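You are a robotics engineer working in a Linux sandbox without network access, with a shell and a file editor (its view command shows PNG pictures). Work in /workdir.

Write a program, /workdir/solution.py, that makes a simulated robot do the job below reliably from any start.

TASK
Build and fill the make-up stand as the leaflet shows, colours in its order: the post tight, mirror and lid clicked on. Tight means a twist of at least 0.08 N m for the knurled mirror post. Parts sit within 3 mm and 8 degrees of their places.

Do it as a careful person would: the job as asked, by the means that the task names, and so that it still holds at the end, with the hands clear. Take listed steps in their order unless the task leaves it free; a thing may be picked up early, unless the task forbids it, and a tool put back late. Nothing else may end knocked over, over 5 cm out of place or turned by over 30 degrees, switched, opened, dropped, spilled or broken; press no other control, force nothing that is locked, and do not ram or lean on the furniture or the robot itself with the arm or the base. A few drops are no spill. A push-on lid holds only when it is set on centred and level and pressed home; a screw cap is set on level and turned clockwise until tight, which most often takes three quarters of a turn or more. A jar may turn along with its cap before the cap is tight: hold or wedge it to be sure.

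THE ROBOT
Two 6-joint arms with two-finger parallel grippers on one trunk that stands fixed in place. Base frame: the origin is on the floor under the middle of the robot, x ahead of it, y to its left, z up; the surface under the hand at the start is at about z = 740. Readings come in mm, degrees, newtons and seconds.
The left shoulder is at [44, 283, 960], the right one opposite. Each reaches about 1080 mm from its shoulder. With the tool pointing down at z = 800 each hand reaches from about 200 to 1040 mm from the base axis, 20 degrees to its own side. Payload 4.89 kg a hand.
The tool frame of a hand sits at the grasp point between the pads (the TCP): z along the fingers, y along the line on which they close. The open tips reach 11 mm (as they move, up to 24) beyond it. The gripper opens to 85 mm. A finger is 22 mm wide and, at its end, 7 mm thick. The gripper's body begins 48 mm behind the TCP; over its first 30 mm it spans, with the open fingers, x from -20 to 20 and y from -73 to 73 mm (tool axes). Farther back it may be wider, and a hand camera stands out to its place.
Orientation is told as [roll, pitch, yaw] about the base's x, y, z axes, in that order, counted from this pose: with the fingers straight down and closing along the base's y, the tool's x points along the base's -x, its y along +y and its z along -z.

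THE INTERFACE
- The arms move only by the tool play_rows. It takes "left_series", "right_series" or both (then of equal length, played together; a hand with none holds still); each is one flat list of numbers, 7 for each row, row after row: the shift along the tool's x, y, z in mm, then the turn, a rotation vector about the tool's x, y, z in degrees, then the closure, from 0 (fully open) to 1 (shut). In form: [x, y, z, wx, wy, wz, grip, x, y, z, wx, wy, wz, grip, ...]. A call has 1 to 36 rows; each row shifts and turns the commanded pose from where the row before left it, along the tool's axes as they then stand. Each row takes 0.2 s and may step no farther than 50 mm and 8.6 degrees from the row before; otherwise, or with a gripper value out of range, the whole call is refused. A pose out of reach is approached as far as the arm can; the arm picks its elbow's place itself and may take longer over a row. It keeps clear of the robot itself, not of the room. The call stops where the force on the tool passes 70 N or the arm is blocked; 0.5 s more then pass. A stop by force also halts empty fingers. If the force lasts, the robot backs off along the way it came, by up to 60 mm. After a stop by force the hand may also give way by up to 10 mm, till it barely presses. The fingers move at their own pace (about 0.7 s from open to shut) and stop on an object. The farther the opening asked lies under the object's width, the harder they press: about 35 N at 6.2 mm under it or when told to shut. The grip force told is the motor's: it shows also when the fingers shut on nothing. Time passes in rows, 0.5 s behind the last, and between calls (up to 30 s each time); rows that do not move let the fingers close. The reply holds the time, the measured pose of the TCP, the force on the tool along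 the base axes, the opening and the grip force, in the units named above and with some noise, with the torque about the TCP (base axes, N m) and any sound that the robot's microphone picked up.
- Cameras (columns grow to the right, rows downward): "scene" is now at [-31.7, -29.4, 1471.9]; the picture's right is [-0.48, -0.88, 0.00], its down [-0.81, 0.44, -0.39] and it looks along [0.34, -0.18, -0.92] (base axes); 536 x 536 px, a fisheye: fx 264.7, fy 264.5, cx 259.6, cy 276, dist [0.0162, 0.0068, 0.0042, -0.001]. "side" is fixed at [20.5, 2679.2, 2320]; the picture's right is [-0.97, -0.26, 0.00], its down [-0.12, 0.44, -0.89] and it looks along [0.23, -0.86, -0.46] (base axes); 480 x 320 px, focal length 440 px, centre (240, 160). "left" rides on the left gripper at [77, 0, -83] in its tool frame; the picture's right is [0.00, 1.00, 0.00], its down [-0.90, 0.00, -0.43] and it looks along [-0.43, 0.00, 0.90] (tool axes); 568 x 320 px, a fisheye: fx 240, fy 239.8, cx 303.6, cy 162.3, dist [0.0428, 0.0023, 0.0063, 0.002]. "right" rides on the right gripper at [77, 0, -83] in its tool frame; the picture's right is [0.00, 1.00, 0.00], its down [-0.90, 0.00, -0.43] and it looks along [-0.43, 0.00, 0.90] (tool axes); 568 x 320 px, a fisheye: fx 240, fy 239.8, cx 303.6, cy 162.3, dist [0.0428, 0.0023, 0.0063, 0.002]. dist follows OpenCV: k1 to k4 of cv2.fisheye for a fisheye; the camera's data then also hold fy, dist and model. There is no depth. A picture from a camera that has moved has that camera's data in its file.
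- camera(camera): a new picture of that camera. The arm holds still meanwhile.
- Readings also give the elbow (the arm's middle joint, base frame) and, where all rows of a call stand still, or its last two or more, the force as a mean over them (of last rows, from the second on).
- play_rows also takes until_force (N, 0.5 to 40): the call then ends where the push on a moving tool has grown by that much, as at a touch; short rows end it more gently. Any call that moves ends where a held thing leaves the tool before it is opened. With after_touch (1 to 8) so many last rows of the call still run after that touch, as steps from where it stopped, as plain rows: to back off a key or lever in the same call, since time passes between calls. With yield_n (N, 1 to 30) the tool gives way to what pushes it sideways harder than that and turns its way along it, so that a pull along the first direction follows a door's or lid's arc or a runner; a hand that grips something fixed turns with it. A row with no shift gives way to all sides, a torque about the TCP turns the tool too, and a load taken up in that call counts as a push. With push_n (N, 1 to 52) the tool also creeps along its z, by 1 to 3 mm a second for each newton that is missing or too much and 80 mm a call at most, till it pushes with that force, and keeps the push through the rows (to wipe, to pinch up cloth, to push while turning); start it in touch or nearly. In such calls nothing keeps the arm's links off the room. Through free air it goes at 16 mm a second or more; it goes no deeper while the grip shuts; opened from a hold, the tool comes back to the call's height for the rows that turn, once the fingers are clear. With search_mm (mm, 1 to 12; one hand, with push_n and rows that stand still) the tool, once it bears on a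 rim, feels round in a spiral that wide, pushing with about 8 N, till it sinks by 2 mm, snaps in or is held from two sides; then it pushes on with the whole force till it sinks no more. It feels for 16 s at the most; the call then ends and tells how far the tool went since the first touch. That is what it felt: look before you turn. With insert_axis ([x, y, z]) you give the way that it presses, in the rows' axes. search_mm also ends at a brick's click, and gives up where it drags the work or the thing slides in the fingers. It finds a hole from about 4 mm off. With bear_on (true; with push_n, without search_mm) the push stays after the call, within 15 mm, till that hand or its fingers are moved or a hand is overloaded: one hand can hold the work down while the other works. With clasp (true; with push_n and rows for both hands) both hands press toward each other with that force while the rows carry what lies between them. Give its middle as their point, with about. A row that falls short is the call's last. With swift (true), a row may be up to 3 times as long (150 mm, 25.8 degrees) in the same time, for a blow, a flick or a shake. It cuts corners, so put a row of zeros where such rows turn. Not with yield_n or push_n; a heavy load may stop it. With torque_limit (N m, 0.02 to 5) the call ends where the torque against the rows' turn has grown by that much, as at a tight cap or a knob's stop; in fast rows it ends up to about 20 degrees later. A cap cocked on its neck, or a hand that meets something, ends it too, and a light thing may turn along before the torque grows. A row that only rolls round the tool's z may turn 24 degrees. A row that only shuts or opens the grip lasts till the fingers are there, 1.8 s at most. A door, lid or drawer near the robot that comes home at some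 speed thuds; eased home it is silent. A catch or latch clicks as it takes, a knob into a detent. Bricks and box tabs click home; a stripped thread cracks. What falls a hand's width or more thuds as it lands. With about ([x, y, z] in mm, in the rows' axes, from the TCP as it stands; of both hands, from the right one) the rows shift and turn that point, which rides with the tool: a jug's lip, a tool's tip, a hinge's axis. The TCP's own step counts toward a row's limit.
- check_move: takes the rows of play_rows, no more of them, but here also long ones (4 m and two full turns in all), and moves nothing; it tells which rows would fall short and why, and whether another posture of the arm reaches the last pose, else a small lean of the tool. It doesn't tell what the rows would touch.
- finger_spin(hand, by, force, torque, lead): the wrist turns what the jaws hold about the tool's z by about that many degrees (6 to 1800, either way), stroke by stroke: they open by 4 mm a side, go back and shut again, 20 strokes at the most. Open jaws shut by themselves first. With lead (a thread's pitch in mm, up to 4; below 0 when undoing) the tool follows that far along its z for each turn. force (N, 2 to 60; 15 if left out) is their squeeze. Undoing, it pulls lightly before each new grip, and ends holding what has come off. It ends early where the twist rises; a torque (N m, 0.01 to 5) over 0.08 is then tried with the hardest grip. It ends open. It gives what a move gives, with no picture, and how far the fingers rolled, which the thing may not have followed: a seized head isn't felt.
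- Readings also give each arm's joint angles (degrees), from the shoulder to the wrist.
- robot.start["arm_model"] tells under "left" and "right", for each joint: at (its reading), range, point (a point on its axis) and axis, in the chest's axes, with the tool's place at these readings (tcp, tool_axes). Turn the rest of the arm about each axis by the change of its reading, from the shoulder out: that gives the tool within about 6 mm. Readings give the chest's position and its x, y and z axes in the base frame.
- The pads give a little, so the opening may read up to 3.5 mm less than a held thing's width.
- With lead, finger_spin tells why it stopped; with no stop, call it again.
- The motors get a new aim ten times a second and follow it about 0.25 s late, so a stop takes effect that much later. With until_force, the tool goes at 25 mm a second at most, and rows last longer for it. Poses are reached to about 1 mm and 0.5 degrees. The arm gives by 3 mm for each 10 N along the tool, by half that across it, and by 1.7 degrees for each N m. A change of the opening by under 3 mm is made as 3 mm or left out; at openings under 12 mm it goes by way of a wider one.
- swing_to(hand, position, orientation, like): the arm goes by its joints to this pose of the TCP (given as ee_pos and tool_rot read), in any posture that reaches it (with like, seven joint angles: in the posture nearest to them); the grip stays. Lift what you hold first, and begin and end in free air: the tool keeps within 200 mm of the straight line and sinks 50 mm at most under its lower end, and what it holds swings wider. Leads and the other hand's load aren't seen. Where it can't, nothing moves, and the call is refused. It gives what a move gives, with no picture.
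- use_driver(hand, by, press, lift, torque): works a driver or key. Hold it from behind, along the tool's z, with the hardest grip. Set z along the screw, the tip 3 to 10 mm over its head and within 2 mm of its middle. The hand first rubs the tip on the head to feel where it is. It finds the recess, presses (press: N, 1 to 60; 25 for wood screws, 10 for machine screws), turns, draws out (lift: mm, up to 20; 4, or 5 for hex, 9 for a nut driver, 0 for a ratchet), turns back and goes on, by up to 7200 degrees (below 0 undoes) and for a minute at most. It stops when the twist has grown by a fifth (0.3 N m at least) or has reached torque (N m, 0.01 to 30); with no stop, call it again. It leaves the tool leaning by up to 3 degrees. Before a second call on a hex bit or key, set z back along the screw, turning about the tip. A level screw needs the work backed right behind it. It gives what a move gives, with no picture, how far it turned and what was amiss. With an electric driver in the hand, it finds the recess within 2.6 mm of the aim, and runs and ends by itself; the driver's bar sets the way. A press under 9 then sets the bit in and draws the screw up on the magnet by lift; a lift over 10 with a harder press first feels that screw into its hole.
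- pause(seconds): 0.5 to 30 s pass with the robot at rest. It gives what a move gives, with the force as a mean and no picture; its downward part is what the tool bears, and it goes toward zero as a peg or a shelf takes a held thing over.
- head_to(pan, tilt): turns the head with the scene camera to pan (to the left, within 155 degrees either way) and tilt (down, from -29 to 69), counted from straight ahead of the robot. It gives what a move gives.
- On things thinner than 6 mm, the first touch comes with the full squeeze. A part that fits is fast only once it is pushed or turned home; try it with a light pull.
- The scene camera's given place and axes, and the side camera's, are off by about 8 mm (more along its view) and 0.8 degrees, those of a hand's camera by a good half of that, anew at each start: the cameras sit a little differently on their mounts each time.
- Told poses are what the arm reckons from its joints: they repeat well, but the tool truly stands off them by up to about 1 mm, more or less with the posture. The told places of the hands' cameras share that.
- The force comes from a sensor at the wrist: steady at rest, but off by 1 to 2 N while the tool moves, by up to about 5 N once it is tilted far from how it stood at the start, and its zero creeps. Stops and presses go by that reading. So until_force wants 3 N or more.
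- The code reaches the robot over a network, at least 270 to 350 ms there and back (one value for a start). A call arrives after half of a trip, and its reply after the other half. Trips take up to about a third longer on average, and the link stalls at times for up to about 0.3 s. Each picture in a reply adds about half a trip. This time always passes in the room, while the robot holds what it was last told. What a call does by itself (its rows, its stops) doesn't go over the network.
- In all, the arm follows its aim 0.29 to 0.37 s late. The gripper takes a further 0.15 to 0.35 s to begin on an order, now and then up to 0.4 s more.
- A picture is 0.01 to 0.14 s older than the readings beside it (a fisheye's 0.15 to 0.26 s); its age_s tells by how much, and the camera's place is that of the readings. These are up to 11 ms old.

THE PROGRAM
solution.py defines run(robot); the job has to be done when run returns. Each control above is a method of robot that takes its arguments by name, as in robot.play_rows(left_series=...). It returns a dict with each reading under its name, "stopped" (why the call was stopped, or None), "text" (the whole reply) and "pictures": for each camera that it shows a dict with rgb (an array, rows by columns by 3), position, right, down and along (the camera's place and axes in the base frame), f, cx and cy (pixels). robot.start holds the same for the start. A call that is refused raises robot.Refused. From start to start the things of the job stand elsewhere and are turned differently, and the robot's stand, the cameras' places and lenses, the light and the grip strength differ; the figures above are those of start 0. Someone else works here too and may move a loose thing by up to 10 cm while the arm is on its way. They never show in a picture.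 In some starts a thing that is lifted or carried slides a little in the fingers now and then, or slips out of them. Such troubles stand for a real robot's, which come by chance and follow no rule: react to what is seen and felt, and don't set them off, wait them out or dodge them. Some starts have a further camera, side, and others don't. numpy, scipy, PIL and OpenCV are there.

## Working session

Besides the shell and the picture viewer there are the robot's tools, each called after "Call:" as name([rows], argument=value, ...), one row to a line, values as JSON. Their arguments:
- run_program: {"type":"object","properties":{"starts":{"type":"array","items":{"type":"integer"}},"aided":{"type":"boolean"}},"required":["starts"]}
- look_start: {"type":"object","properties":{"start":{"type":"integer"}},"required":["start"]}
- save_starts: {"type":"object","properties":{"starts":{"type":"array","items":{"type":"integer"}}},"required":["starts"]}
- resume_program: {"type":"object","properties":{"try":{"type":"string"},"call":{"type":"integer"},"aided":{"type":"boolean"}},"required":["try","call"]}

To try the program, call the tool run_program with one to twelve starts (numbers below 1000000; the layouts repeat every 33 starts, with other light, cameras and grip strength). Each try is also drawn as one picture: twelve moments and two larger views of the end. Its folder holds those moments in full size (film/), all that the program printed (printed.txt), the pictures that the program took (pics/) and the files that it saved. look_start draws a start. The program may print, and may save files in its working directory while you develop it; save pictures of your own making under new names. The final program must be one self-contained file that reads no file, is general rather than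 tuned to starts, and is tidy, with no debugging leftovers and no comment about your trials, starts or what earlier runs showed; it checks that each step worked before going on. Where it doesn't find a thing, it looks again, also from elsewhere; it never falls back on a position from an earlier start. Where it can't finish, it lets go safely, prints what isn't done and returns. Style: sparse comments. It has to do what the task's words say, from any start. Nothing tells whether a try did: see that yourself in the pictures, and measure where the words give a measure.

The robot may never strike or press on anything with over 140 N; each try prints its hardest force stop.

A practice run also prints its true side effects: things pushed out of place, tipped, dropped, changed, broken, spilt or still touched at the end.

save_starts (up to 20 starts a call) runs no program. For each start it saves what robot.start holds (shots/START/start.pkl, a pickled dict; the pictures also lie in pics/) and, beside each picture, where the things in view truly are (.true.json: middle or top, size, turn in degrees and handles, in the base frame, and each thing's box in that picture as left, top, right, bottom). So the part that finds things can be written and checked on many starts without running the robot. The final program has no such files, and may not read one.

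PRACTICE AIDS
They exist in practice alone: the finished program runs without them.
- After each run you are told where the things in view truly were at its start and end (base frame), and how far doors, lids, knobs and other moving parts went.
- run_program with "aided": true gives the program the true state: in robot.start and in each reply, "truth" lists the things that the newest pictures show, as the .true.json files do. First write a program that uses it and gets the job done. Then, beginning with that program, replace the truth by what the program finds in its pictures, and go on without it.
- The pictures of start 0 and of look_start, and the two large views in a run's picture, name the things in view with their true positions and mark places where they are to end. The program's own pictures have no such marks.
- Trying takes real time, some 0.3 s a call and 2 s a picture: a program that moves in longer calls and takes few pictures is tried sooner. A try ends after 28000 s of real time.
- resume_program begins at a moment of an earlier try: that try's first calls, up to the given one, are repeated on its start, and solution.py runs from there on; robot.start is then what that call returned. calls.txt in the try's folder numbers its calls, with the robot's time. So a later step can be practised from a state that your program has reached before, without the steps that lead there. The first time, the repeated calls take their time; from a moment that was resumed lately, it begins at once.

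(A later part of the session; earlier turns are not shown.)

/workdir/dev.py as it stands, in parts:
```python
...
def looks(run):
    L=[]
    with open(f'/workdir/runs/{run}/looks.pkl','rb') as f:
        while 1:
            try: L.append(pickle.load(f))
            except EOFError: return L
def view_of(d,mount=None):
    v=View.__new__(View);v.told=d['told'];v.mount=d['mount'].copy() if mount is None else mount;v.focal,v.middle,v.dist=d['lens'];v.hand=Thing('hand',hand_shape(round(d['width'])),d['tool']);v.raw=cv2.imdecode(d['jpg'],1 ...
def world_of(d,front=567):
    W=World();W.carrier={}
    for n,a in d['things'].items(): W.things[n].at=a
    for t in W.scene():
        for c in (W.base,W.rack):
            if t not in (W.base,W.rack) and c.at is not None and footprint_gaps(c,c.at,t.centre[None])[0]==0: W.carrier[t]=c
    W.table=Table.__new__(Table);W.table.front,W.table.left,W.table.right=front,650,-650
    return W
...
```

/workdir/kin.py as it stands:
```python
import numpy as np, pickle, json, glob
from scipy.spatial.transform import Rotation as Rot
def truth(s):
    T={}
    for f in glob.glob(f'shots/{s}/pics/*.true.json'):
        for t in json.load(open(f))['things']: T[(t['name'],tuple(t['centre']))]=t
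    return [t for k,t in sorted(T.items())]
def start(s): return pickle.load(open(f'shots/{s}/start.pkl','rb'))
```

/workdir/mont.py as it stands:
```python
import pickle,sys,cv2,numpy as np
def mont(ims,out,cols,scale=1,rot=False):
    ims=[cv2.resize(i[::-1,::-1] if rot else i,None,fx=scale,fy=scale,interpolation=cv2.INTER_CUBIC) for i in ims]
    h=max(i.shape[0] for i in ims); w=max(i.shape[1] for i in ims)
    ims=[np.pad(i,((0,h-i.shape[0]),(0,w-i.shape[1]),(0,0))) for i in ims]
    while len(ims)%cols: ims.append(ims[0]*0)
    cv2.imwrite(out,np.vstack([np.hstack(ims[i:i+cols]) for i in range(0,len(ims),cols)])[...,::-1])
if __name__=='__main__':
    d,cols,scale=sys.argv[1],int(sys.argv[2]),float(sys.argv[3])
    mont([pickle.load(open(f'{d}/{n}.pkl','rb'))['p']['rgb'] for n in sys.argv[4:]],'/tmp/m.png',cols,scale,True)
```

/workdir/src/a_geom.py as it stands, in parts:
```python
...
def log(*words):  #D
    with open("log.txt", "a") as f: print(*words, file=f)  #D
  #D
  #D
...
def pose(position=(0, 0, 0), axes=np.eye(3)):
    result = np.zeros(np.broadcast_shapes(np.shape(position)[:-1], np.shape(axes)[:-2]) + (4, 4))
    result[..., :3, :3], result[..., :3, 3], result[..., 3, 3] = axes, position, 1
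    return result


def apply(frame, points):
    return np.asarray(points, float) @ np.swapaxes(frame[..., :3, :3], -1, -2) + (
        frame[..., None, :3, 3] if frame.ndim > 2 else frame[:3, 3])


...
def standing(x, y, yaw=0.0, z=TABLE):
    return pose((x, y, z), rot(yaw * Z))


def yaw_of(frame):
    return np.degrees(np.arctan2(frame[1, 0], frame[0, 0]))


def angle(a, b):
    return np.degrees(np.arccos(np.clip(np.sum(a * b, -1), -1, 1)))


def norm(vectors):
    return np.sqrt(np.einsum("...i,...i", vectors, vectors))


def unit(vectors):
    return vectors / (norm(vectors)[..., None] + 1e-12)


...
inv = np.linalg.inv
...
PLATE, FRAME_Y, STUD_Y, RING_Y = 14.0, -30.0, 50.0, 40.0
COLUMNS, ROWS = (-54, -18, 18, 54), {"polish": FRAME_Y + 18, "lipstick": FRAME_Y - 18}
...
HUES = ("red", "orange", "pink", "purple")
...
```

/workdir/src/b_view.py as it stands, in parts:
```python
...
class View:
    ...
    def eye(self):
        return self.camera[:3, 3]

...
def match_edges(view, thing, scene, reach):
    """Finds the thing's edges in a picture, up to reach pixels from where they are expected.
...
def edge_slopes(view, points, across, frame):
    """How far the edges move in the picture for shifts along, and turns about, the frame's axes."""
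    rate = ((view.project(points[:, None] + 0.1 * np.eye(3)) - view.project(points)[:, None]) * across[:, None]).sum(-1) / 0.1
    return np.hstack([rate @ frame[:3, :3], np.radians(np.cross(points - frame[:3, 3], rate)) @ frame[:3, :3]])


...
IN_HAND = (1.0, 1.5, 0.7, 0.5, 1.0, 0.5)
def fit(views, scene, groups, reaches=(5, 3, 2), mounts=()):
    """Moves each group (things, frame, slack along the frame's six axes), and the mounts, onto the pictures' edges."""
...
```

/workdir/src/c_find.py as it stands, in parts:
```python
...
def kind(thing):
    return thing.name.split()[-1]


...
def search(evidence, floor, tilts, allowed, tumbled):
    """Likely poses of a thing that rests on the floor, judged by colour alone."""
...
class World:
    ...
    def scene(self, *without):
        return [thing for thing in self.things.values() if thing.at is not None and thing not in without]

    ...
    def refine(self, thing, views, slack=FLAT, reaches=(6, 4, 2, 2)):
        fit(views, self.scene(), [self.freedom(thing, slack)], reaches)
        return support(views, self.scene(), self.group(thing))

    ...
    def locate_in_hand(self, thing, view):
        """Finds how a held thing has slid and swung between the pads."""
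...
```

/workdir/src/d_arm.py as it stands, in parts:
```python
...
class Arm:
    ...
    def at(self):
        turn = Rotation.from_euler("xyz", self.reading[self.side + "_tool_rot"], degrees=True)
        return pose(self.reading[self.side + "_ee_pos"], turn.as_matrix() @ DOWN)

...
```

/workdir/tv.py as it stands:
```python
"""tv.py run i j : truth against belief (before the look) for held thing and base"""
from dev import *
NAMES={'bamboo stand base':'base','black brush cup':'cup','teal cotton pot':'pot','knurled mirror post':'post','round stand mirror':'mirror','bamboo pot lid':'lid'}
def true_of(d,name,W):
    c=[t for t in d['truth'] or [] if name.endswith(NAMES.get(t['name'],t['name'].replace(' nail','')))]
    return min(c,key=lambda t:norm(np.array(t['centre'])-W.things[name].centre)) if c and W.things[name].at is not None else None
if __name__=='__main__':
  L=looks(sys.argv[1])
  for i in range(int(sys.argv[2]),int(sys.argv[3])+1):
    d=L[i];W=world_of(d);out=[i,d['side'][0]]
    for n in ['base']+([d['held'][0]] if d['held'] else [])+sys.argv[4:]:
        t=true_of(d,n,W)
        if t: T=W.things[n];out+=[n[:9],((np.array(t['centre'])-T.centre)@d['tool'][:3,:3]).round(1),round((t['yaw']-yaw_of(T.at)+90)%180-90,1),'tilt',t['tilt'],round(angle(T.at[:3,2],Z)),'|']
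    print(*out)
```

View /tmp/m.png

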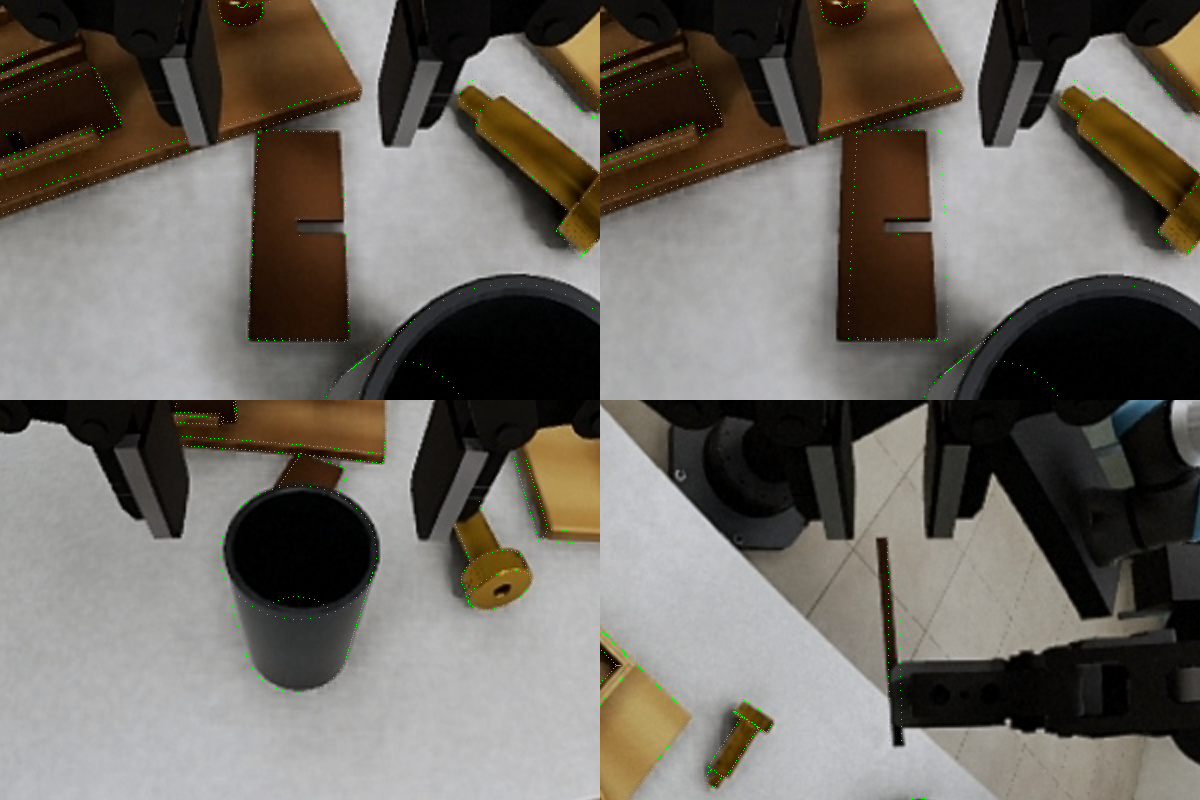

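```bash
cd /workdir && cat > ih.py <<'E'
"""ih.py runs : in-hand estimates against truth; the starting belief is the grasp as first taken"""
from tv import *
import dev
S=collections.defaultdict(list)
for run in sys.argv[1:]:
  for dn in sorted(glob.glob(f'runs/{run}*')):
    L=looks(dn[5:]);g=None;last=None
    for i,d in enumerate(L):
        if not d['held'] or not d['truth']: last=None;continue
        n=d['held'][0];W=world_of(d);T=W.things[n]
        if 'divider' in n: continue
        v=view_of(d);W.carrier={W.things[a]:W.things[b] for a,b in d['carriers'].items()};T.taken_from=d['held'][1]
        if last is None or not np.allclose(last,T.taken_from): g=inv(T.at)@d['tool'];last=T.taken_from
        T.at=d['tool']@inv(g);t=true_of(d,n,W)
        if not t: continue
        msg=[];dev.log=lambda *a:msg.append(a)
        A=d['tool'][:3,:3];e0=(np.array(t['centre'])-T.centre)@A;t0=t['tilt']-angle(T.at[:3,2],Z)
        if norm(T.centre-W.base.centre)<200: W.refine(W.base,[v])
        W.locate_in_hand(T,v);e1=(np.array(t['centre'])-T.centre)@A;t1=t['tilt']-angle(T.at[:3,2],Z)
        S[kind(T)].append(np.r_[e0,e1])
        if max(norm(e0),norm(e1))>2.6 or abs(t0)>2.5: print(dn[9:],i,n,e0.round(1),round(t0),'->',e1.round(1),round(t1),msg[-1][1:8])
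for k,e in S.items(): print(k,len(e),np.median(e,0).round(1),np.median(np.abs(e),0).round(1))
E
time python ih.py 013 | cut -c1-170
```

```text
start33 118 red lipstick [0.8 0.4 0. ] 0 -> [ 2.   1.3 -2.5] 0 (0.73, 'slide', 3.0, 'swing', 0, 'unslid', 0.7)
start35 90 pot [-3.3  0.1  2.1] 0 -> [-3.   1.4  2.1] 0 (0.53, 'slide', 0.0, 'swing', 0, 'unslid', 0.53)
start35 91 pot [-3.4 -0.4  2.1] 0 -> [-3.  -0.8  2.2] 0 (0.48, 'slide', 0.0, 'swing', 0, 'unslid', 0.48)
start35 114 red lipstick [ 1.9 -0.4  3.5] 0 -> [ 3.   0.  -3.6] 0 (0.73, 'slide', 7.5, 'swing', 0, 'unslid', 0.44)
start35 115 red lipstick [ 1.6 -0.   3.8] 0 -> [ 2.6 -0.  -3.4] 0 (0.74, 'slide', 7.5, 'swing', 0, 'unslid', 0.44)
start35 116 red lipstick [ 1.5 -0.2  3.3] 0 -> [ 2.9  0.4 -3.8] 0 (0.64, 'slide', 7.5, 'swing', 0, 'unslid', 0.44)
start35 119 orange lipstick [ 0.5 -0.4 -0.9] 1 -> [ 2.1 -0.4 -3.4] 0 (0.61, 'slide', 3.0, 'swing', 0, 'unslid', 0.6)
start35 120 orange lipstick [ 0.3 -0.2 -0.2] 1 -> [ 1.6 -0.3 -2.8] 1 (0.53, 'slide', 3.0, 'swing', 0, 'unslid', 0.48)
start35 127 purple lipstick [ 0.7  0.4 -0.9] 0 -> [ 2.6  0.4 -3.2] 0 (0.64, 'slide', 3.0, 'swing', 0, 'unslid', 0.64)
start35 128 purple lipstick [ 0.4  0.7 -0.8] -1 -> [ 2.2  0.5 -3.2] 0 (0.53, 'slide', 3.0, 'swing', 0, 'unslid', 0.5)
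start43 92 purple lipstick [ 1.8  0.2 -2.2] 0 -> [ 2.7  0.5 -2.1] 0 (0.86, 'slide', 0.0, 'swing', 0, 'unslid', 0.86)
start43 93 purple lipstick [ 2.   0.1 -2.3] 0 -> [ 2.6  0.6 -1.9] 0 (0.82, 'slide', 0.0, 'swing', 0, 'unslid', 0.82)
post 20 [0.2 0.1 0.3 0.1 0.3 0.1] [0.6 0.2 0.4 0.7 0.6 0.4]
cup 10 [ 0.2  0.1 -0.3  0.3  0.3 -0.3] [0.3 0.2 0.3 0.7 0.3 0.4]
pot 10 [-0.6  0.   0.3 -0.9 -0.1  0.1] [0.9 0.2 0.4 0.9 0.8 0.4]
polish 40 [ 0.   0.3 -0.3  0.3  0.2 -0.1] [0.6 0.4 0.3 0.6 0.9 0.2]
lipstick 43 [ 0.4  0.1 -0.5  0.8  0.3 -0.8] [0.5 0.3 0.6 0.8 0.6 0.8]
real	3m45.252s
user	3m57.043s
sys	0m5.212s
```

```bash
cd /workdir && cat > fin.py <<'E'
"""fin.py runs : final true offsets (aided runs) and those seen"""
from tv import *
import re
for run in sys.argv[1:]:
  for dn in sorted(glob.glob(f'runs/{run}*')):
    lines=[l for l in open(dn+'/log.txt') if l.startswith('  seated')][-17:]
    seen={re.match(r'  seated ([a-z ]+) ',l)[1]:np.array(re.search(r'\[(.*)\]',l)[1].split(),float) for l in lines}
    print(dn[5:],' '.join(f"{n.split()[0][:3]}{v[:2].round(1)}" for n,v in seen.items() if 'lips' in n),'worst other',max((round(norm(v[:2]),1),n) for n,v in seen.items() if 'lips' not in n))
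E
python fin.py 012_start4 013_start33 013_start35 013_start39 013_start4 | tr -s ' '; grep -A22 'pick red lipstick' runs/013_start39/log.txt | grep -v 'look\|resync' | cut -c1-120;  grep -A22 'pick pink lipstick' runs/013_start39/log.txt | grep -v 'look\|resync' | cut -c1-120
```

```text
012_start45 red[ 0.5 -0.4] ora[-0.8 -0.2] pin[ 0.7 -1.3] pur[-2.2 -0.6] worst other (1.5, 'orange polish')
012_start46 red[ 0. -1.5] ora[-1.4 -0.6] pin[-1.8 0.3] pur[ 1.6 -0.4] worst other (1.3, 'pink polish')
013_start33 red[-0.2 -1.8] ora[-0.5 0.2] pin[0.5 0.3] pur[-0.5 -0.6] worst other (1.6, 'purple polish')
013_start35 red[-2.4 0.7] ora[-0.5 2.3] pin[1.3 1.6] pur[0.1 1.8] worst other (2.0, 'purple polish')
013_start39 red[1. 0.3] ora[-0.9 0. ] pin[-1.1 -0.6] pur[1.4 0.8] worst other (1.8, 'mirror')
013_start43 red[-0.2 -1.1] ora[-1.1 -0.5] pin[ 0.5 -1. ] pur[0.5 0.1] worst other (1.6, 'red polish')
013_start49 red[ 0.7 -1.4] ora[-1.9 -0.5] pin[ 0.8 -0.3] pur[-1.4 -1.3] worst other (1.1, 'pot')
pick red lipstick right 1.5 tilt 0 yaw 20 [ 713.96 -134.03  806.11]
  track red lipstick 0.67 [ 2.27  1.26 -0.  ]
  gripped 20.8 [-0.61  0.6   0.11] [0.  0.4 0.6]
place red lipstick right 0.9 yaw 39 [742.87   9.05 754.  ]
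  track base 0.56 [-0.1  -0.55  0.  ]
  in hand 0.71 slide 0.0 swing 0 unslid 0.71 0.61 [ 0.07 -0.65 -0.03] [ 0.07  0.22 -0.  ]
  track base 0.54 [-0.42  0.23  0.  ]
  in hand 0.73 slide 0.0 swing 0 unslid 0.73 0.67 [ 0.03  0.62 -0.03] [-0.09  0.1   0.  ]
  settle [-0.06 -0.67 -3.46] [ 0.01  0.12 -0.04]
  settle [-0.16 -0.67 -0.16] [ 0.01  0.12 -0.04]
  settle [-0.06  0.23 -0.36] [ 0.01  0.12 -0.04]
   right 1136.7 [743.6   9.2 820.1] [-0.2  0.1  0.7] 20.8 []
  lowered [-0.63 -0.43 -0.16]
  lowered [-0.63 -0.43 -0.16]
  track base 0.6 [0.49 0.08 0.  ]
  seated red lipstick 0.61 0.25 [ 0.59 -0.46 -0.21] 1.6
pick orange lipstick right 2.2 tilt 0 yaw 19 [ 872.57 -100.7   806.11]
  track orange lipstick 0.62 [ 0.4   0.43 -0.  ]
pick pink lipstick right 2.0 tilt 0 yaw -13 [ 892.59 -434.86  806.11]
  track pink lipstick 0.67 [ 2.01  2.25 -0.  ]
  gripped 20.8 [-0.05  0.65 -1.29] [-0.3  0.3  0.1]
place pink lipstick right 1.5 yaw 24 [809.83 -16.48 754.  ]
  track base 0.61 [0.01 0.06 0.  ]
  in hand 0.7 slide 0.0 swing 0 unslid 0.7 0.45 [ 0.31 -0.2   0.27] [ 0.02 -0.4   0.  ]
  track base 0.57 [-0.05  0.28  0.  ]
  in hand 0.8 slide 0.0 swing 0 unslid 0.8 0.5 [-0.18 -0.18 -0.06] [ 0.08 -0.13  0.  ]
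  settle [ 0.36  0.71 -2.79] [ 0.31  0.07 -0.01]
  settle [ 0.26 -0.29 -0.19] [ 0.31  0.07 -0.01]
   right 1223.2 [809.8 -15.6 821.6] [0.  0.4 0.6] 20.8 []
  lowered [0.11 0.15 0.01]
  lowered [0.11 0.15 0.01]
  track base 0.59 [ 0.13 -0.25  0.  ]
  seated pink lipstick 0.61 0.38 [-0.85 -0.93  0.08] 0.9
pick purple lipstick right 7.1 tilt 30 yaw -5 [1031.87 -249.83  808.55]
  track purple lipstick 0.75 [ 0.81  3.26 -0.  ]
  gripped 20.8 [ 0.07 -0.78 -0.9 ] [ 0.2  1.4 -0.6]
```

```bash
cd /workdir && cat > ih2.py <<'E'
"""relative error at the last hover look, with and without the in-hand fit; and change on release"""
from tv import *
import dev
dev.log=lambda *a:0
S=collections.defaultdict(list)
for run in sys.argv[1:]:
  for dn in sorted(glob.glob(f'runs/{run}*')):
    L=looks(dn[5:]);last=None
    low={};i=None
    for l in open(dn+'/log.txt'):
        if l.startswith('  look'): i=int(l.split()[1])
        if l.startswith('  lowered'): low[i]=np.array(l[l.index('[')+1:l.index(']')].split(),float)
    for i,d in enumerate(L):
        if not d['held'] or not d['truth']: last=None;continue
        n=d['held'][0];W=world_of(d);T=W.things[n]
        if last is None or not np.allclose(last,d['held'][1]): g=inv(T.at)@d['tool'];last=d['held'][1]
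        if kind(T) not in ('lipstick','polish') or L[i+1]['held'] or i not in low: continue
        v=view_of(d);W.carrier={W.things[a]:W.things[b] for a,b in d['carriers'].items()}
        W.refine(W.base,[v]);t,b=true_of(d,n,W),true_of(d,'base',W)
        if not t or not b or norm(T.centre-W.base.centre)>120: continue
        A=d['tool'][:3,:3];A=np.c_[unit(A[:,0]*(1,1,0)),A[:,1]]
        eb=(np.array(b['centre'])-W.base.centre)@A
        T.at=d['tool']@inv(g);e0=(np.array(t['centre'])-T.centre)@A
        fit([v],W.scene(),[([T],d['tool']@pose(12*Z),IN_HAND)],(3,2));e1=(np.array(t['centre'])-T.centre)@A
        S[kind(T)].append(np.r_[e0,e1,eb,e0-eb,e1-eb])
for k,e in S.items(): print(k,len(e),'e0 e1 eb e0-eb e1-eb\n',np.mean(e,0).round(2),'\n',np.std(e,0).round(2))
E
python ih2.py 013
```

```text
polish 20 e0 e1 eb e0-eb e1-eb
 [ 0.3   0.3   0.41  0.13 -0.61  0.06  0.91  0.24  1.02  0.07] 
 [0.74 0.41 0.7  1.   0.7  1.   0.65 0.84 0.45 0.56]
lipstick 21 e0 e1 eb e0-eb e1-eb
 [ 0.54  0.14  0.66  0.17 -0.17  0.26  0.71 -0.12  0.83 -0.1 ] 
 [0.74 0.39 0.74 0.66 0.73 0.8  0.65 0.61 0.58 0.46]
```

```bash
cd /workdir && cat > ih3.py <<'E'
"""final offsets in the tool frame of placing: true, and as seen right after release"""
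from tv import *
import dev,re
dev.log=lambda *a:0
S=collections.defaultdict(list)
for run in sys.argv[1:]:
  for dn in sorted(glob.glob(f'runs/{run}*')):
    L=looks(dn[5:]);low={};seen={};i=None
    vec=lambda l:np.array(l[l.index('[')+1:l.index(']')].split(),float)
    for l in open(dn+'/log.txt'):
        if l.startswith('  look'): i=int(l.split()[1])
        if l.startswith('  lowered'): low[i]=vec(l)
        if l.startswith('  seated'): seen.setdefault(i,vec(l))
    for i,d in enumerate(L[:-1]):
        if not d['held'] or i not in low or i+1 not in seen or not d['truth']: continue
        n=d['held'][0];e=L[i+1];W=world_of(e);T=W.things[n]
        if kind(T) not in ('lipstick','polish'): continue
        t,b=true_of(e,n,W),true_of(e,'base',W)
        if not t or not b: continue
        A=d['tool'][:3,:3];A=np.c_[unit(A[:,0]*(1,1,0)),A[:,1]]
        B=standing(*b['centre'][:2],yaw_of(W.base.at));seat=apply(B,(COLUMNS[HUES.index(n.split()[0])],ROWS[kind(T)],0))
        S[kind(T)].append(np.r_[(np.array(t['centre'])-seat)@A,T.at[:3,:3]@seen[i+1]@A if 0 else B[:3,:3]@seen[i+1]@A,low[i][:2]])
for k,e in S.items(): print(k,len(e),'true seen lowered\n',np.mean(e,0).round(2),'\n',np.std(e,0).round(2), np.std(np.array(e)[:,:2]-np.array(e)[:,2:4],0))
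print(np.array(S['lipstick']).round(1))
E
python ih3.py 013
```

```text
polish 20 true seen lowered
 [ 0.74 -0.09  0.35 -0.08 -0.24 -0.04] 
 [0.83 0.82 0.4  0.6  0.34 0.33] [0.57 0.55]
lipstick 21 true seen lowered
 [ 1.59 -0.19  0.91 -0.02  0.14 -0.04] 
 [0.92 0.95 0.65 0.59 0.35 0.36] [0.49 0.56]
[[ 2.2  0.1  1.8  0.5 -0.3  0. ]
 [ 0.5 -0.7  0.3  0.   0.   0. ]
 [ 0.6 -1.9  0.1 -0.4 -0.  -0.1]
 [ 1.   0.1  1.  -0.1  0.3  0.2]
 [ 3.2  1.7  2.1  1.2  0.6  0.6]
 [ 1.4  1.2  0.5  1.1 -0.   0.2]
 [ 2.6  0.2  1.5 -0.2  0.9  0.2]
 [ 2.3 -0.6  1.  -1.   0.  -0.8]
 [ 2.5 -1.3  1.5 -0.9  0.4 -0.4]
 [ 0.4 -1.5  0.1 -0.7 -0.6 -0.4]
 [ 0.3 -0.6  0.5  0.1  0.2 -0. ]
 [ 1.8 -0.2  1.3 -0.1  0.1  0.2]
 [ 0.6 -1.6  0.  -0.6 -0.2 -0.8]
 [ 2.4  0.7  1.2  0.3  0.  -0. ]
 [ 1.2 -0.6  1.   0.   0.2  0.2]
 [ 1.6  1.1  1.   0.5  0.4 -0.1]
 [ 0.6  0.3 -0.6  0.3 -0.4  0.2]
 [ 2.8 -0.8  1.2 -0.8  0.  -0.4]
 [ 1.9  0.8  1.3  0.6  0.4  0.4]
 [ 0.6  0.2  0.6 -0.2  0.2  0. ]
 [ 2.9 -0.8  1.5 -0.2  0.7 -0.3]]
```

```bash
cd /workdir && cat dimfit.py; python - <<'E'
import sys; sys.path.insert(0,'/workdir')
from dev import *
L=looks('013_start43')
seen={}
for d in L[-3:]:
    for t in d['truth']: seen[t['name']]=t
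for t in seen.values(): print(t)
E
```

```text
from dev import *
LL=[d for r in ('009_start0','009_start4','008_start12','008_start20','009_start13') for d in looks(r)[14:]]
M={'lipstick':(lambda h,p:Shape(rod("brass",p[0],(0,p[1])),rod(h,p[2],(p[1],p[3]))),[10,22,10.5,72]),
'polish':(lambda h,p:Shape(rod(h,p[0],(0,p[1])),rod(h,p[2],(p[1],p[3])),rod("white",p[4],(p[3],p[5])),rod(h,p[6],(p[5],p[5]+.5))),[14,33,11,38,8,71.5,5.7]),
'post':(lambda h,p:Shape(rod("brass",p[0],(0,p[1])),rod("brass",p[2],(p[1],p[3])),rod("brass",p[4],(p[3],p[5]))),[16,14,8.5,62,5,73.5]),
'lid':(lambda h,p:Shape(rod("bamboo",p[0],(0,p[1])),rod("bamboo",p[2],(p[1],p[3])),rod("bamboo",p[4],(p[3],p[5]))),[21.5,5,24,10,9,25]),
'pot':(lambda h,p:Shape(rod("teal",p[0],(0,p[1])),rod("cut",p[2],(3,90))),[24,55,22]),
'cup':(lambda h,p:Shape(rod("black",p[0],(0,p[1])),rod("cut",p[2],(3,120))),[24,85,22]),
'mirror':(lambda h,p:Shape(rod("brass",p[0],(0,p[1])),box("brass",p[2],p[3],(p[4]-p[2],p[4]+p[2]),1)),[9,19,45,6,62])}
for k in sys.argv[1:]:
    make,p=M[k];p=np.array(p,float);C=[]
    for d in LL[::1]:
        for n,a in d['things'].items():
            if n.endswith(k) and a is not None and 60<norm(a[:3,3]-d['tool'][:3,3])<190 and (a[2,3]<755 or k in('lid','mirror') and a[2,3]<818):
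                v=view_of(d);t=Thing(n,SHAPES[n],a);sc=[o for o in world_of(d).scene() if o.name!=n and norm(o.centre-t.centre)<130]+[t]
                if v.inside(v.project(t.centre),25) and np.random.rand()<(.5 if k in('lipstick','polish') else 1) and len(C)<45:
                    fit([v],sc,[([t],pose(t.centre),FLAT)],(4,2,2))
                    if support([v],sc,[t])>.33: v.__dict__.pop('likeness',0);C.append((v,sc,t))
    def val(p):
        r=[]
        for v,sc,t in C:
            t.shape=make(t.name.split()[0],p);a=t.at;fit([v],sc,[([t],pose(t.centre),FLAT)],(2,));r.append(support([v],sc,[t]));t.at=a
        return np.mean(r)
    best=b0=val(p)
    for st in (1,1,.5,.25):
        for i in range(len(p)):
            for sg in (1,-1):
                q=p.copy();q[i]+=sg*st;x=val(q)
                if x>best+.001: best,p=x,q;break
    print(k,len(C),round(b0,3),round(best,3),p,flush=True)
{'name': 'bamboo stand base', 'centre': [807.0, -50.0, 755.0], 'size': [280.0, 150.0, 30.0], 'yaw': -90.0, 'tilt': 0, 'foot_top_z': [740.0, 770.0]}
{'name': 'long divider', 'centre': [777.0, -49.0, 769.0], 'size': [145.0, 4.0, 30.0], 'yaw': -91.0, 'tilt': 0, 'foot_top_z': [754.0, 784.0]}
{'name': 'short divider', 'centre': [777.0, -86.0, 769.0], 'size': [73.0, 4.0, 30.0], 'yaw': 179.0, 'tilt': 0, 'foot_top_z': [754.0, 784.0]}
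{'name': 'black brush cup', 'centre': [847.0, 58.0, 796.0], 'size': [48.0, 48.0, 85.0], 'yaw': 168.0, 'tilt': 0, 'foot_top_z': [754.0, 839.0]}
{'name': 'teal cotton pot', 'centre': [845.0, -158.0, 781.0], 'size': [48.0, 48.0, 55.0], 'yaw': -150.0, 'tilt': 0, 'foot_top_z': [754.0, 809.0]}
{'name': 'red lipstick', 'centre': [757.0, 5.0, 790.0], 'size': [21.0, 21.0, 72.0], 'yaw': 46.0, 'tilt': 0, 'foot_top_z': [754.0, 826.0]}
{'name': 'red nail polish', 'centre': [793.0, 5.0, 790.0], 'size': [28.0, 28.0, 72.0], 'yaw': 157.0, 'tilt': 0, 'foot_top_z': [754.0, 826.0]}
{'name': 'orange lipstick', 'centre': [758.0, -31.0, 790.0], 'size': [21.0, 21.0, 72.0], 'yaw': -146.0, 'tilt': 0, 'foot_top_z': [754.0, 826.0]}
{'name': 'orange nail polish', 'centre': [795.0, -32.0, 790.0], 'size': [28.0, 28.0, 72.0], 'yaw': 107.0, 'tilt': 0, 'foot_top_z': [754.0, 826.0]}
{'name': 'pink lipstick', 'centre': [757.0, -68.0, 790.0], 'size': [21.0, 21.0, 72.0], 'yaw': 21.0, 'tilt': 0, 'foot_top_z': [754.0, 826.0]}
{'name': 'pink nail polish', 'centre': [794.0, -68.0, 790.0], 'size': [28.0, 28.0, 72.0], 'yaw': -163.0, 'tilt': 0, 'foot_top_z': [754.0, 826.0]}
{'name': 'purple lipstick', 'centre': [758.0, -104.0, 790.0], 'size': [21.0, 21.0, 72.0], 'yaw': 91.0, 'tilt': 0, 'foot_top_z': [754.0, 826.0]}
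{'name': 'purple nail polish', 'centre': [794.0, -104.0, 790.0], 'size': [28.0, 28.0, 72.0], 'yaw': 128.0, 'tilt': 0, 'foot_top_z': [754.0, 826.0]}
{'name': 'knurled mirror post', 'centre': [857.0, -50.0, 791.0], 'size': [32.0, 32.0, 73.0], 'yaw': 4.0, 'tilt': 0, 'foot_top_z': [754.0, 827.0]}
```

```bash
cd /workdir && cat > feat.py <<'E'
"""feat.py runs kinds: mean outward miss (mm) of each edge feature at the true pose"""
from tv import *
S=collections.defaultdict(list);kinds=sys.argv[2:]
for dn in sorted(glob.glob(f'runs/{sys.argv[1]}*')):
    L=looks(dn[5:])
    for i,d in enumerate(L):
        if i<14 or not d['truth']: continue
        W=world_of(d);v=None
        for T in W.scene():
            if kind(T) not in kinds or norm(T.centre-d['tool'][:3,3])>(130 if T is not W.base else 170): continue
            t=true_of(d,T.name,W)
            if not t or t['tilt']>1 or norm(t['centre']-T.centre)>9: continue
            if T is W.base and (i%3 or norm(t['centre']-T.centre)>2.5): continue
            v=v or view_of(d);T.at=pose((*t['centre'][:2],t['foot_top_z'][0]),T.at[:3,:3] if T is W.base else np.eye(3))
            P,A,miss,cl,_=match_edges(v,T,W.scene(),4)
            if not len(P): continue
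            J=edge_slopes(v,P,A,T.at)[:,:3];Q=apply(inv(T.at),P);eye=apply(inv(T.at),v.eye)
            for q,j,m,c in zip(Q,J,miss,cl):
                if c<.6: continue
                if T is W.base:
                    ring=norm(np.abs(q[:2])-(108,40))
                    key=('ring',round(ring,1),round(q[2],1)) if ring<29 and q[2]>13 and q[1]>10 else ('x',abs(round(q[0],1)),round(q[2],1)) if abs(abs(q[0])-140)<.1 or abs(abs(q[0])-77)<.1 or abs(abs(q[0])-70)<.1 else ('y',round(q[1],1),round(q[2],1))
                    out=np.r_[unit(q[:2]-(108*np.sign(q[0]),40)),0] if key[0]=='ring' else np.sign(q[0])*X if key[0]=='x' else Y*np.sign(q[1]-FRAME_Y)
                    if abs(j@out)>.6*norm(j): S[('base',*key,'near' if (eye-q)@out>0 else 'far')].append(m/(j@out))
                    continue
                out=np.r_[unit(q[:2]),0];s=out@unit(eye*(1,1,0));r=round(norm(q[:2]),1)
                z=[z for z in np.r_[T.shape.mid[:,2]-T.shape.half[:,2],T.shape.mid[:,2]+T.shape.half[:,2]] if abs(z-q[2])<.01]
                key=(kind(T),r,round(z[0],1) if z else -1,'near' if s>.6 else 'far' if s<-.6 else 'side')
                if abs(j@out)>.4*norm(j): S[key].append(m/(j@out))
for k in sorted(S):
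    if len(S[k])>150: print(*k,len(S[k]),round(np.median(S[k]),2),round(np.subtract(*np.percentile(S[k],[75,25])),1),end=' | ')
E
(python feat.py 013 lipstick polish post lid > /tmp/o1 & python feat.py 013 base cup pot > /tmp/o2; wait); cat /tmp/o1; echo; cat /tmp/o2
```

```text
lipstick 10.2 -1 side 2839 0.11 1.8 | lipstick 10.2 0.0 near 678 0.5 2.5 | lipstick 10.2 0.0 side 388 0.28 1.7 | lipstick 10.2 24.0 near 1375 -0.61 1.3 | lipstick 10.2 24.0 side 266 -0.4 1.6 | lipstick 10.3 0.0 near 712 0.31 2.0 | lipstick 10.3 0.0 side 391 0.31 1.9 | lipstick 10.3 24.0 near 1367 -0.61 1.2 | lipstick 10.3 24.0 side 251 -0.52 1.2 | lipstick 10.5 -1 side 13248 -0.13 1.3 | lipstick 10.5 24.0 near 3018 -0.84 1.3 | lipstick 10.5 24.0 side 1242 -0.58 1.5 | lipstick 10.5 71.0 far 3218 -0.5 1.1 | lipstick 10.5 71.0 near 2703 -0.26 1.1 | lipstick 10.5 71.0 side 4168 -0.16 1.2 | polish 5.7 71.0 far 2621 0.4 1.2 | polish 5.7 71.0 near 2608 -0.61 1.1 | polish 5.7 71.0 side 3568 -0.08 1.2 | polish 5.7 71.5 far 2667 0.09 1.1 | polish 5.7 71.5 near 2614 -0.32 1.1 | polish 5.7 71.5 side 3587 -0.07 1.2 | polish 8.0 -1 side 12449 0.17 1.3 | polish 8.0 38.5 near 3981 -0.27 1.1 | polish 8.0 38.5 side 2342 0.07 1.3 | polish 8.0 71.0 far 3293 0.09 1.1 | polish 8.0 71.0 near 3523 -0.35 1.1 | polish 8.0 71.0 side 4776 -0.1 1.3 | polish 8.3 -1 side 1701 -0.21 1.4 | polish 8.3 38.5 near 4098 -0.56 1.1 | polish 8.3 38.5 side 3136 -0.12 1.3 | polish 13.8 -1 side 9637 -0.15 1.7 | polish 13.8 0.0 near 768 -0.71 3.6 | polish 13.8 0.0 side 829 -0.75 3.0 | polish 13.8 33.3 far 803 0.35 1.3 | polish 13.8 33.3 near 6423 0.08 1.3 | polish 13.8 33.3 side 8232 0.31 1.3 | post 5.0 -1 side 368 0.32 1.6 | post 5.0 73.0 far 156 -0.24 1.6 | post 5.0 73.0 side 227 -0.27 1.2 | post 8.3 -1 side 3183 0.05 1.4 | post 8.3 61.0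 near 239 0.53 1.8 | post 8.3 61.0 side 270 -0.11 1.3 | post 16.0 -1 side 945 0.22 1.5 | post 16.0 0.0 near 1242 -0.3 1.3 | post 16.0 0.0 side 625 -0.1 1.4 | post 16.0 12.0 far 382 0.46 1.1 | post 16.0 12.0 near 1287 0.31 1.3 | post 16.0 12.0 side 1793 0.33 1.4 | 
base ring 28.5 14.0 near 177 -0.4 2.4 | base ring 28.5 20.3 far 1058 0.22 1.7 | base ring 28.5 20.3 near 1367 -0.06 1.5 | base x 77.0 29.7 far 1037 -0.1 1.3 | base x 77.0 29.7 near 384 -0.16 1.0 | base x 140.0 0.0 near 166 -0.37 1.5 | base x 140.0 12.3 far 2376 -0.05 1.5 | base x 140.0 12.3 near 209 0.14 1.4 | base y -75.0 -0.0 near 1977 -0.07 1.5 | base y -75.0 12.3 far 800 0.23 1.1 | base y -75.0 12.3 near 1926 0.01 1.5 | base y -71.0 14.0 near 380 1.81 1.0 | base y -71.0 29.7 far 731 0.41 1.1 | base y -71.0 29.7 near 987 1.24 1.6 | base y 11.0 29.7 far 865 -0.45 1.3 | base y 11.0 29.7 near 295 -0.44 0.7 | base y 75.0 12.3 far 1838 -0.16 1.1 | cup 24.0 -1 side 8219 -0.31 0.8 | cup 24.0 0.0 near 1950 -1.47 1.9 | cup 24.0 0.0 side 898 -0.77 1.4 | cup 24.0 84.5 far 1905 0.46 1.5 | cup 24.0 84.5 near 266 -0.01 0.6 | cup 24.0 84.5 side 2465 -0.03 0.8 | pot 24.0 -1 side 2538 0.1 2.1 | pot 24.0 0.0 near 475 0.03 1.8 | pot 24.0 0.0 side 325 1.25 1.8 | pot 24.0 55.0 far 630 -0.63 1.5 | pot 24.0 55.0 near 1042 -0.04 1.9 | pot 24.0 55.0 side 1084 -0.16 1.2 | 
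```

```bash
cd /workdir && cat > /tmp/a.py <<'E'
import sys; sys.path.insert(0,'/workdir')
from tv import *
S=collections.defaultdict(list)
for dn in sorted(glob.glob('/workdir/runs/013*')):
    L=looks(dn.split('/')[-1]);seen=set()
    for d in L[20:]:
        W=world_of(d);b=true_of(d,'base',W)
        if not b or d['held']: continue
        B=standing(*b['centre'][:2],yaw_of(W.base.at))
        for t in d['truth']:
            q=apply(inv(B),t['centre']);key=(t['name'],*b['centre'],*t['centre'])
            if key in seen or abs(q[0])>130 or abs(q[1])>70 or t is b: continue
            seen.add(key);S[t['name'],round(q[0]/18)].append(q)
for k,q in sorted(S.items()):
    if len(q)>3: print(k,len(q),np.mean(q,0).round(2),np.std(q,0).round(2))
E
python /tmp/a.py
```

```text
('black brush cup', -6) 5 [-108.26   39.51   56.  ] [0.44 0.72 0.  ]
('knurled mirror post', 0) 12 [ 0.02 49.85 51.  ] [0.41 0.46 0.  ]
('long divider', 0) 37 [ -0.01 -29.97  29.  ] [0.59 0.38 0.  ]
('orange lipstick', -1) 5 [-18.46 -48.35  50.  ] [0.72 1.05 0.  ]
('orange nail polish', -1) 5 [-18.24 -12.37  50.  ] [0.54 0.23 0.  ]
('pink lipstick', 1) 5 [ 18.61 -48.3   50.  ] [1.2  1.27 0.  ]
('pink nail polish', 1) 5 [ 18.09 -12.76  50.  ] [0.7  0.54 0.  ]
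('purple lipstick', 3) 5 [ 54.18 -48.29  50.  ] [1.14 1.47 0.  ]
('purple nail polish', 3) 5 [ 55.01 -12.04  50.  ] [0.86 0.5  0.  ]
('red lipstick', -3) 6 [-54.19 -48.69  50.  ] [1.18 2.28 0.  ]
('red nail polish', -3) 5 [-53.83 -13.46  50.  ] [0.67 0.63 0.  ]
('short divider', -2) 21 [-36.27 -29.91  29.  ] [0.6  0.51 0.  ]
('short divider', 0) 31 [ -0.08 -29.76  29.  ] [0.42 0.42 0.  ]
('short divider', 2) 15 [ 36.12 -29.69  29.  ] [0.62 0.43 0.  ]
('teal cotton pot', 6) 8 [107.85  39.59  41.  ] [0.48 0.61 0.  ]
```

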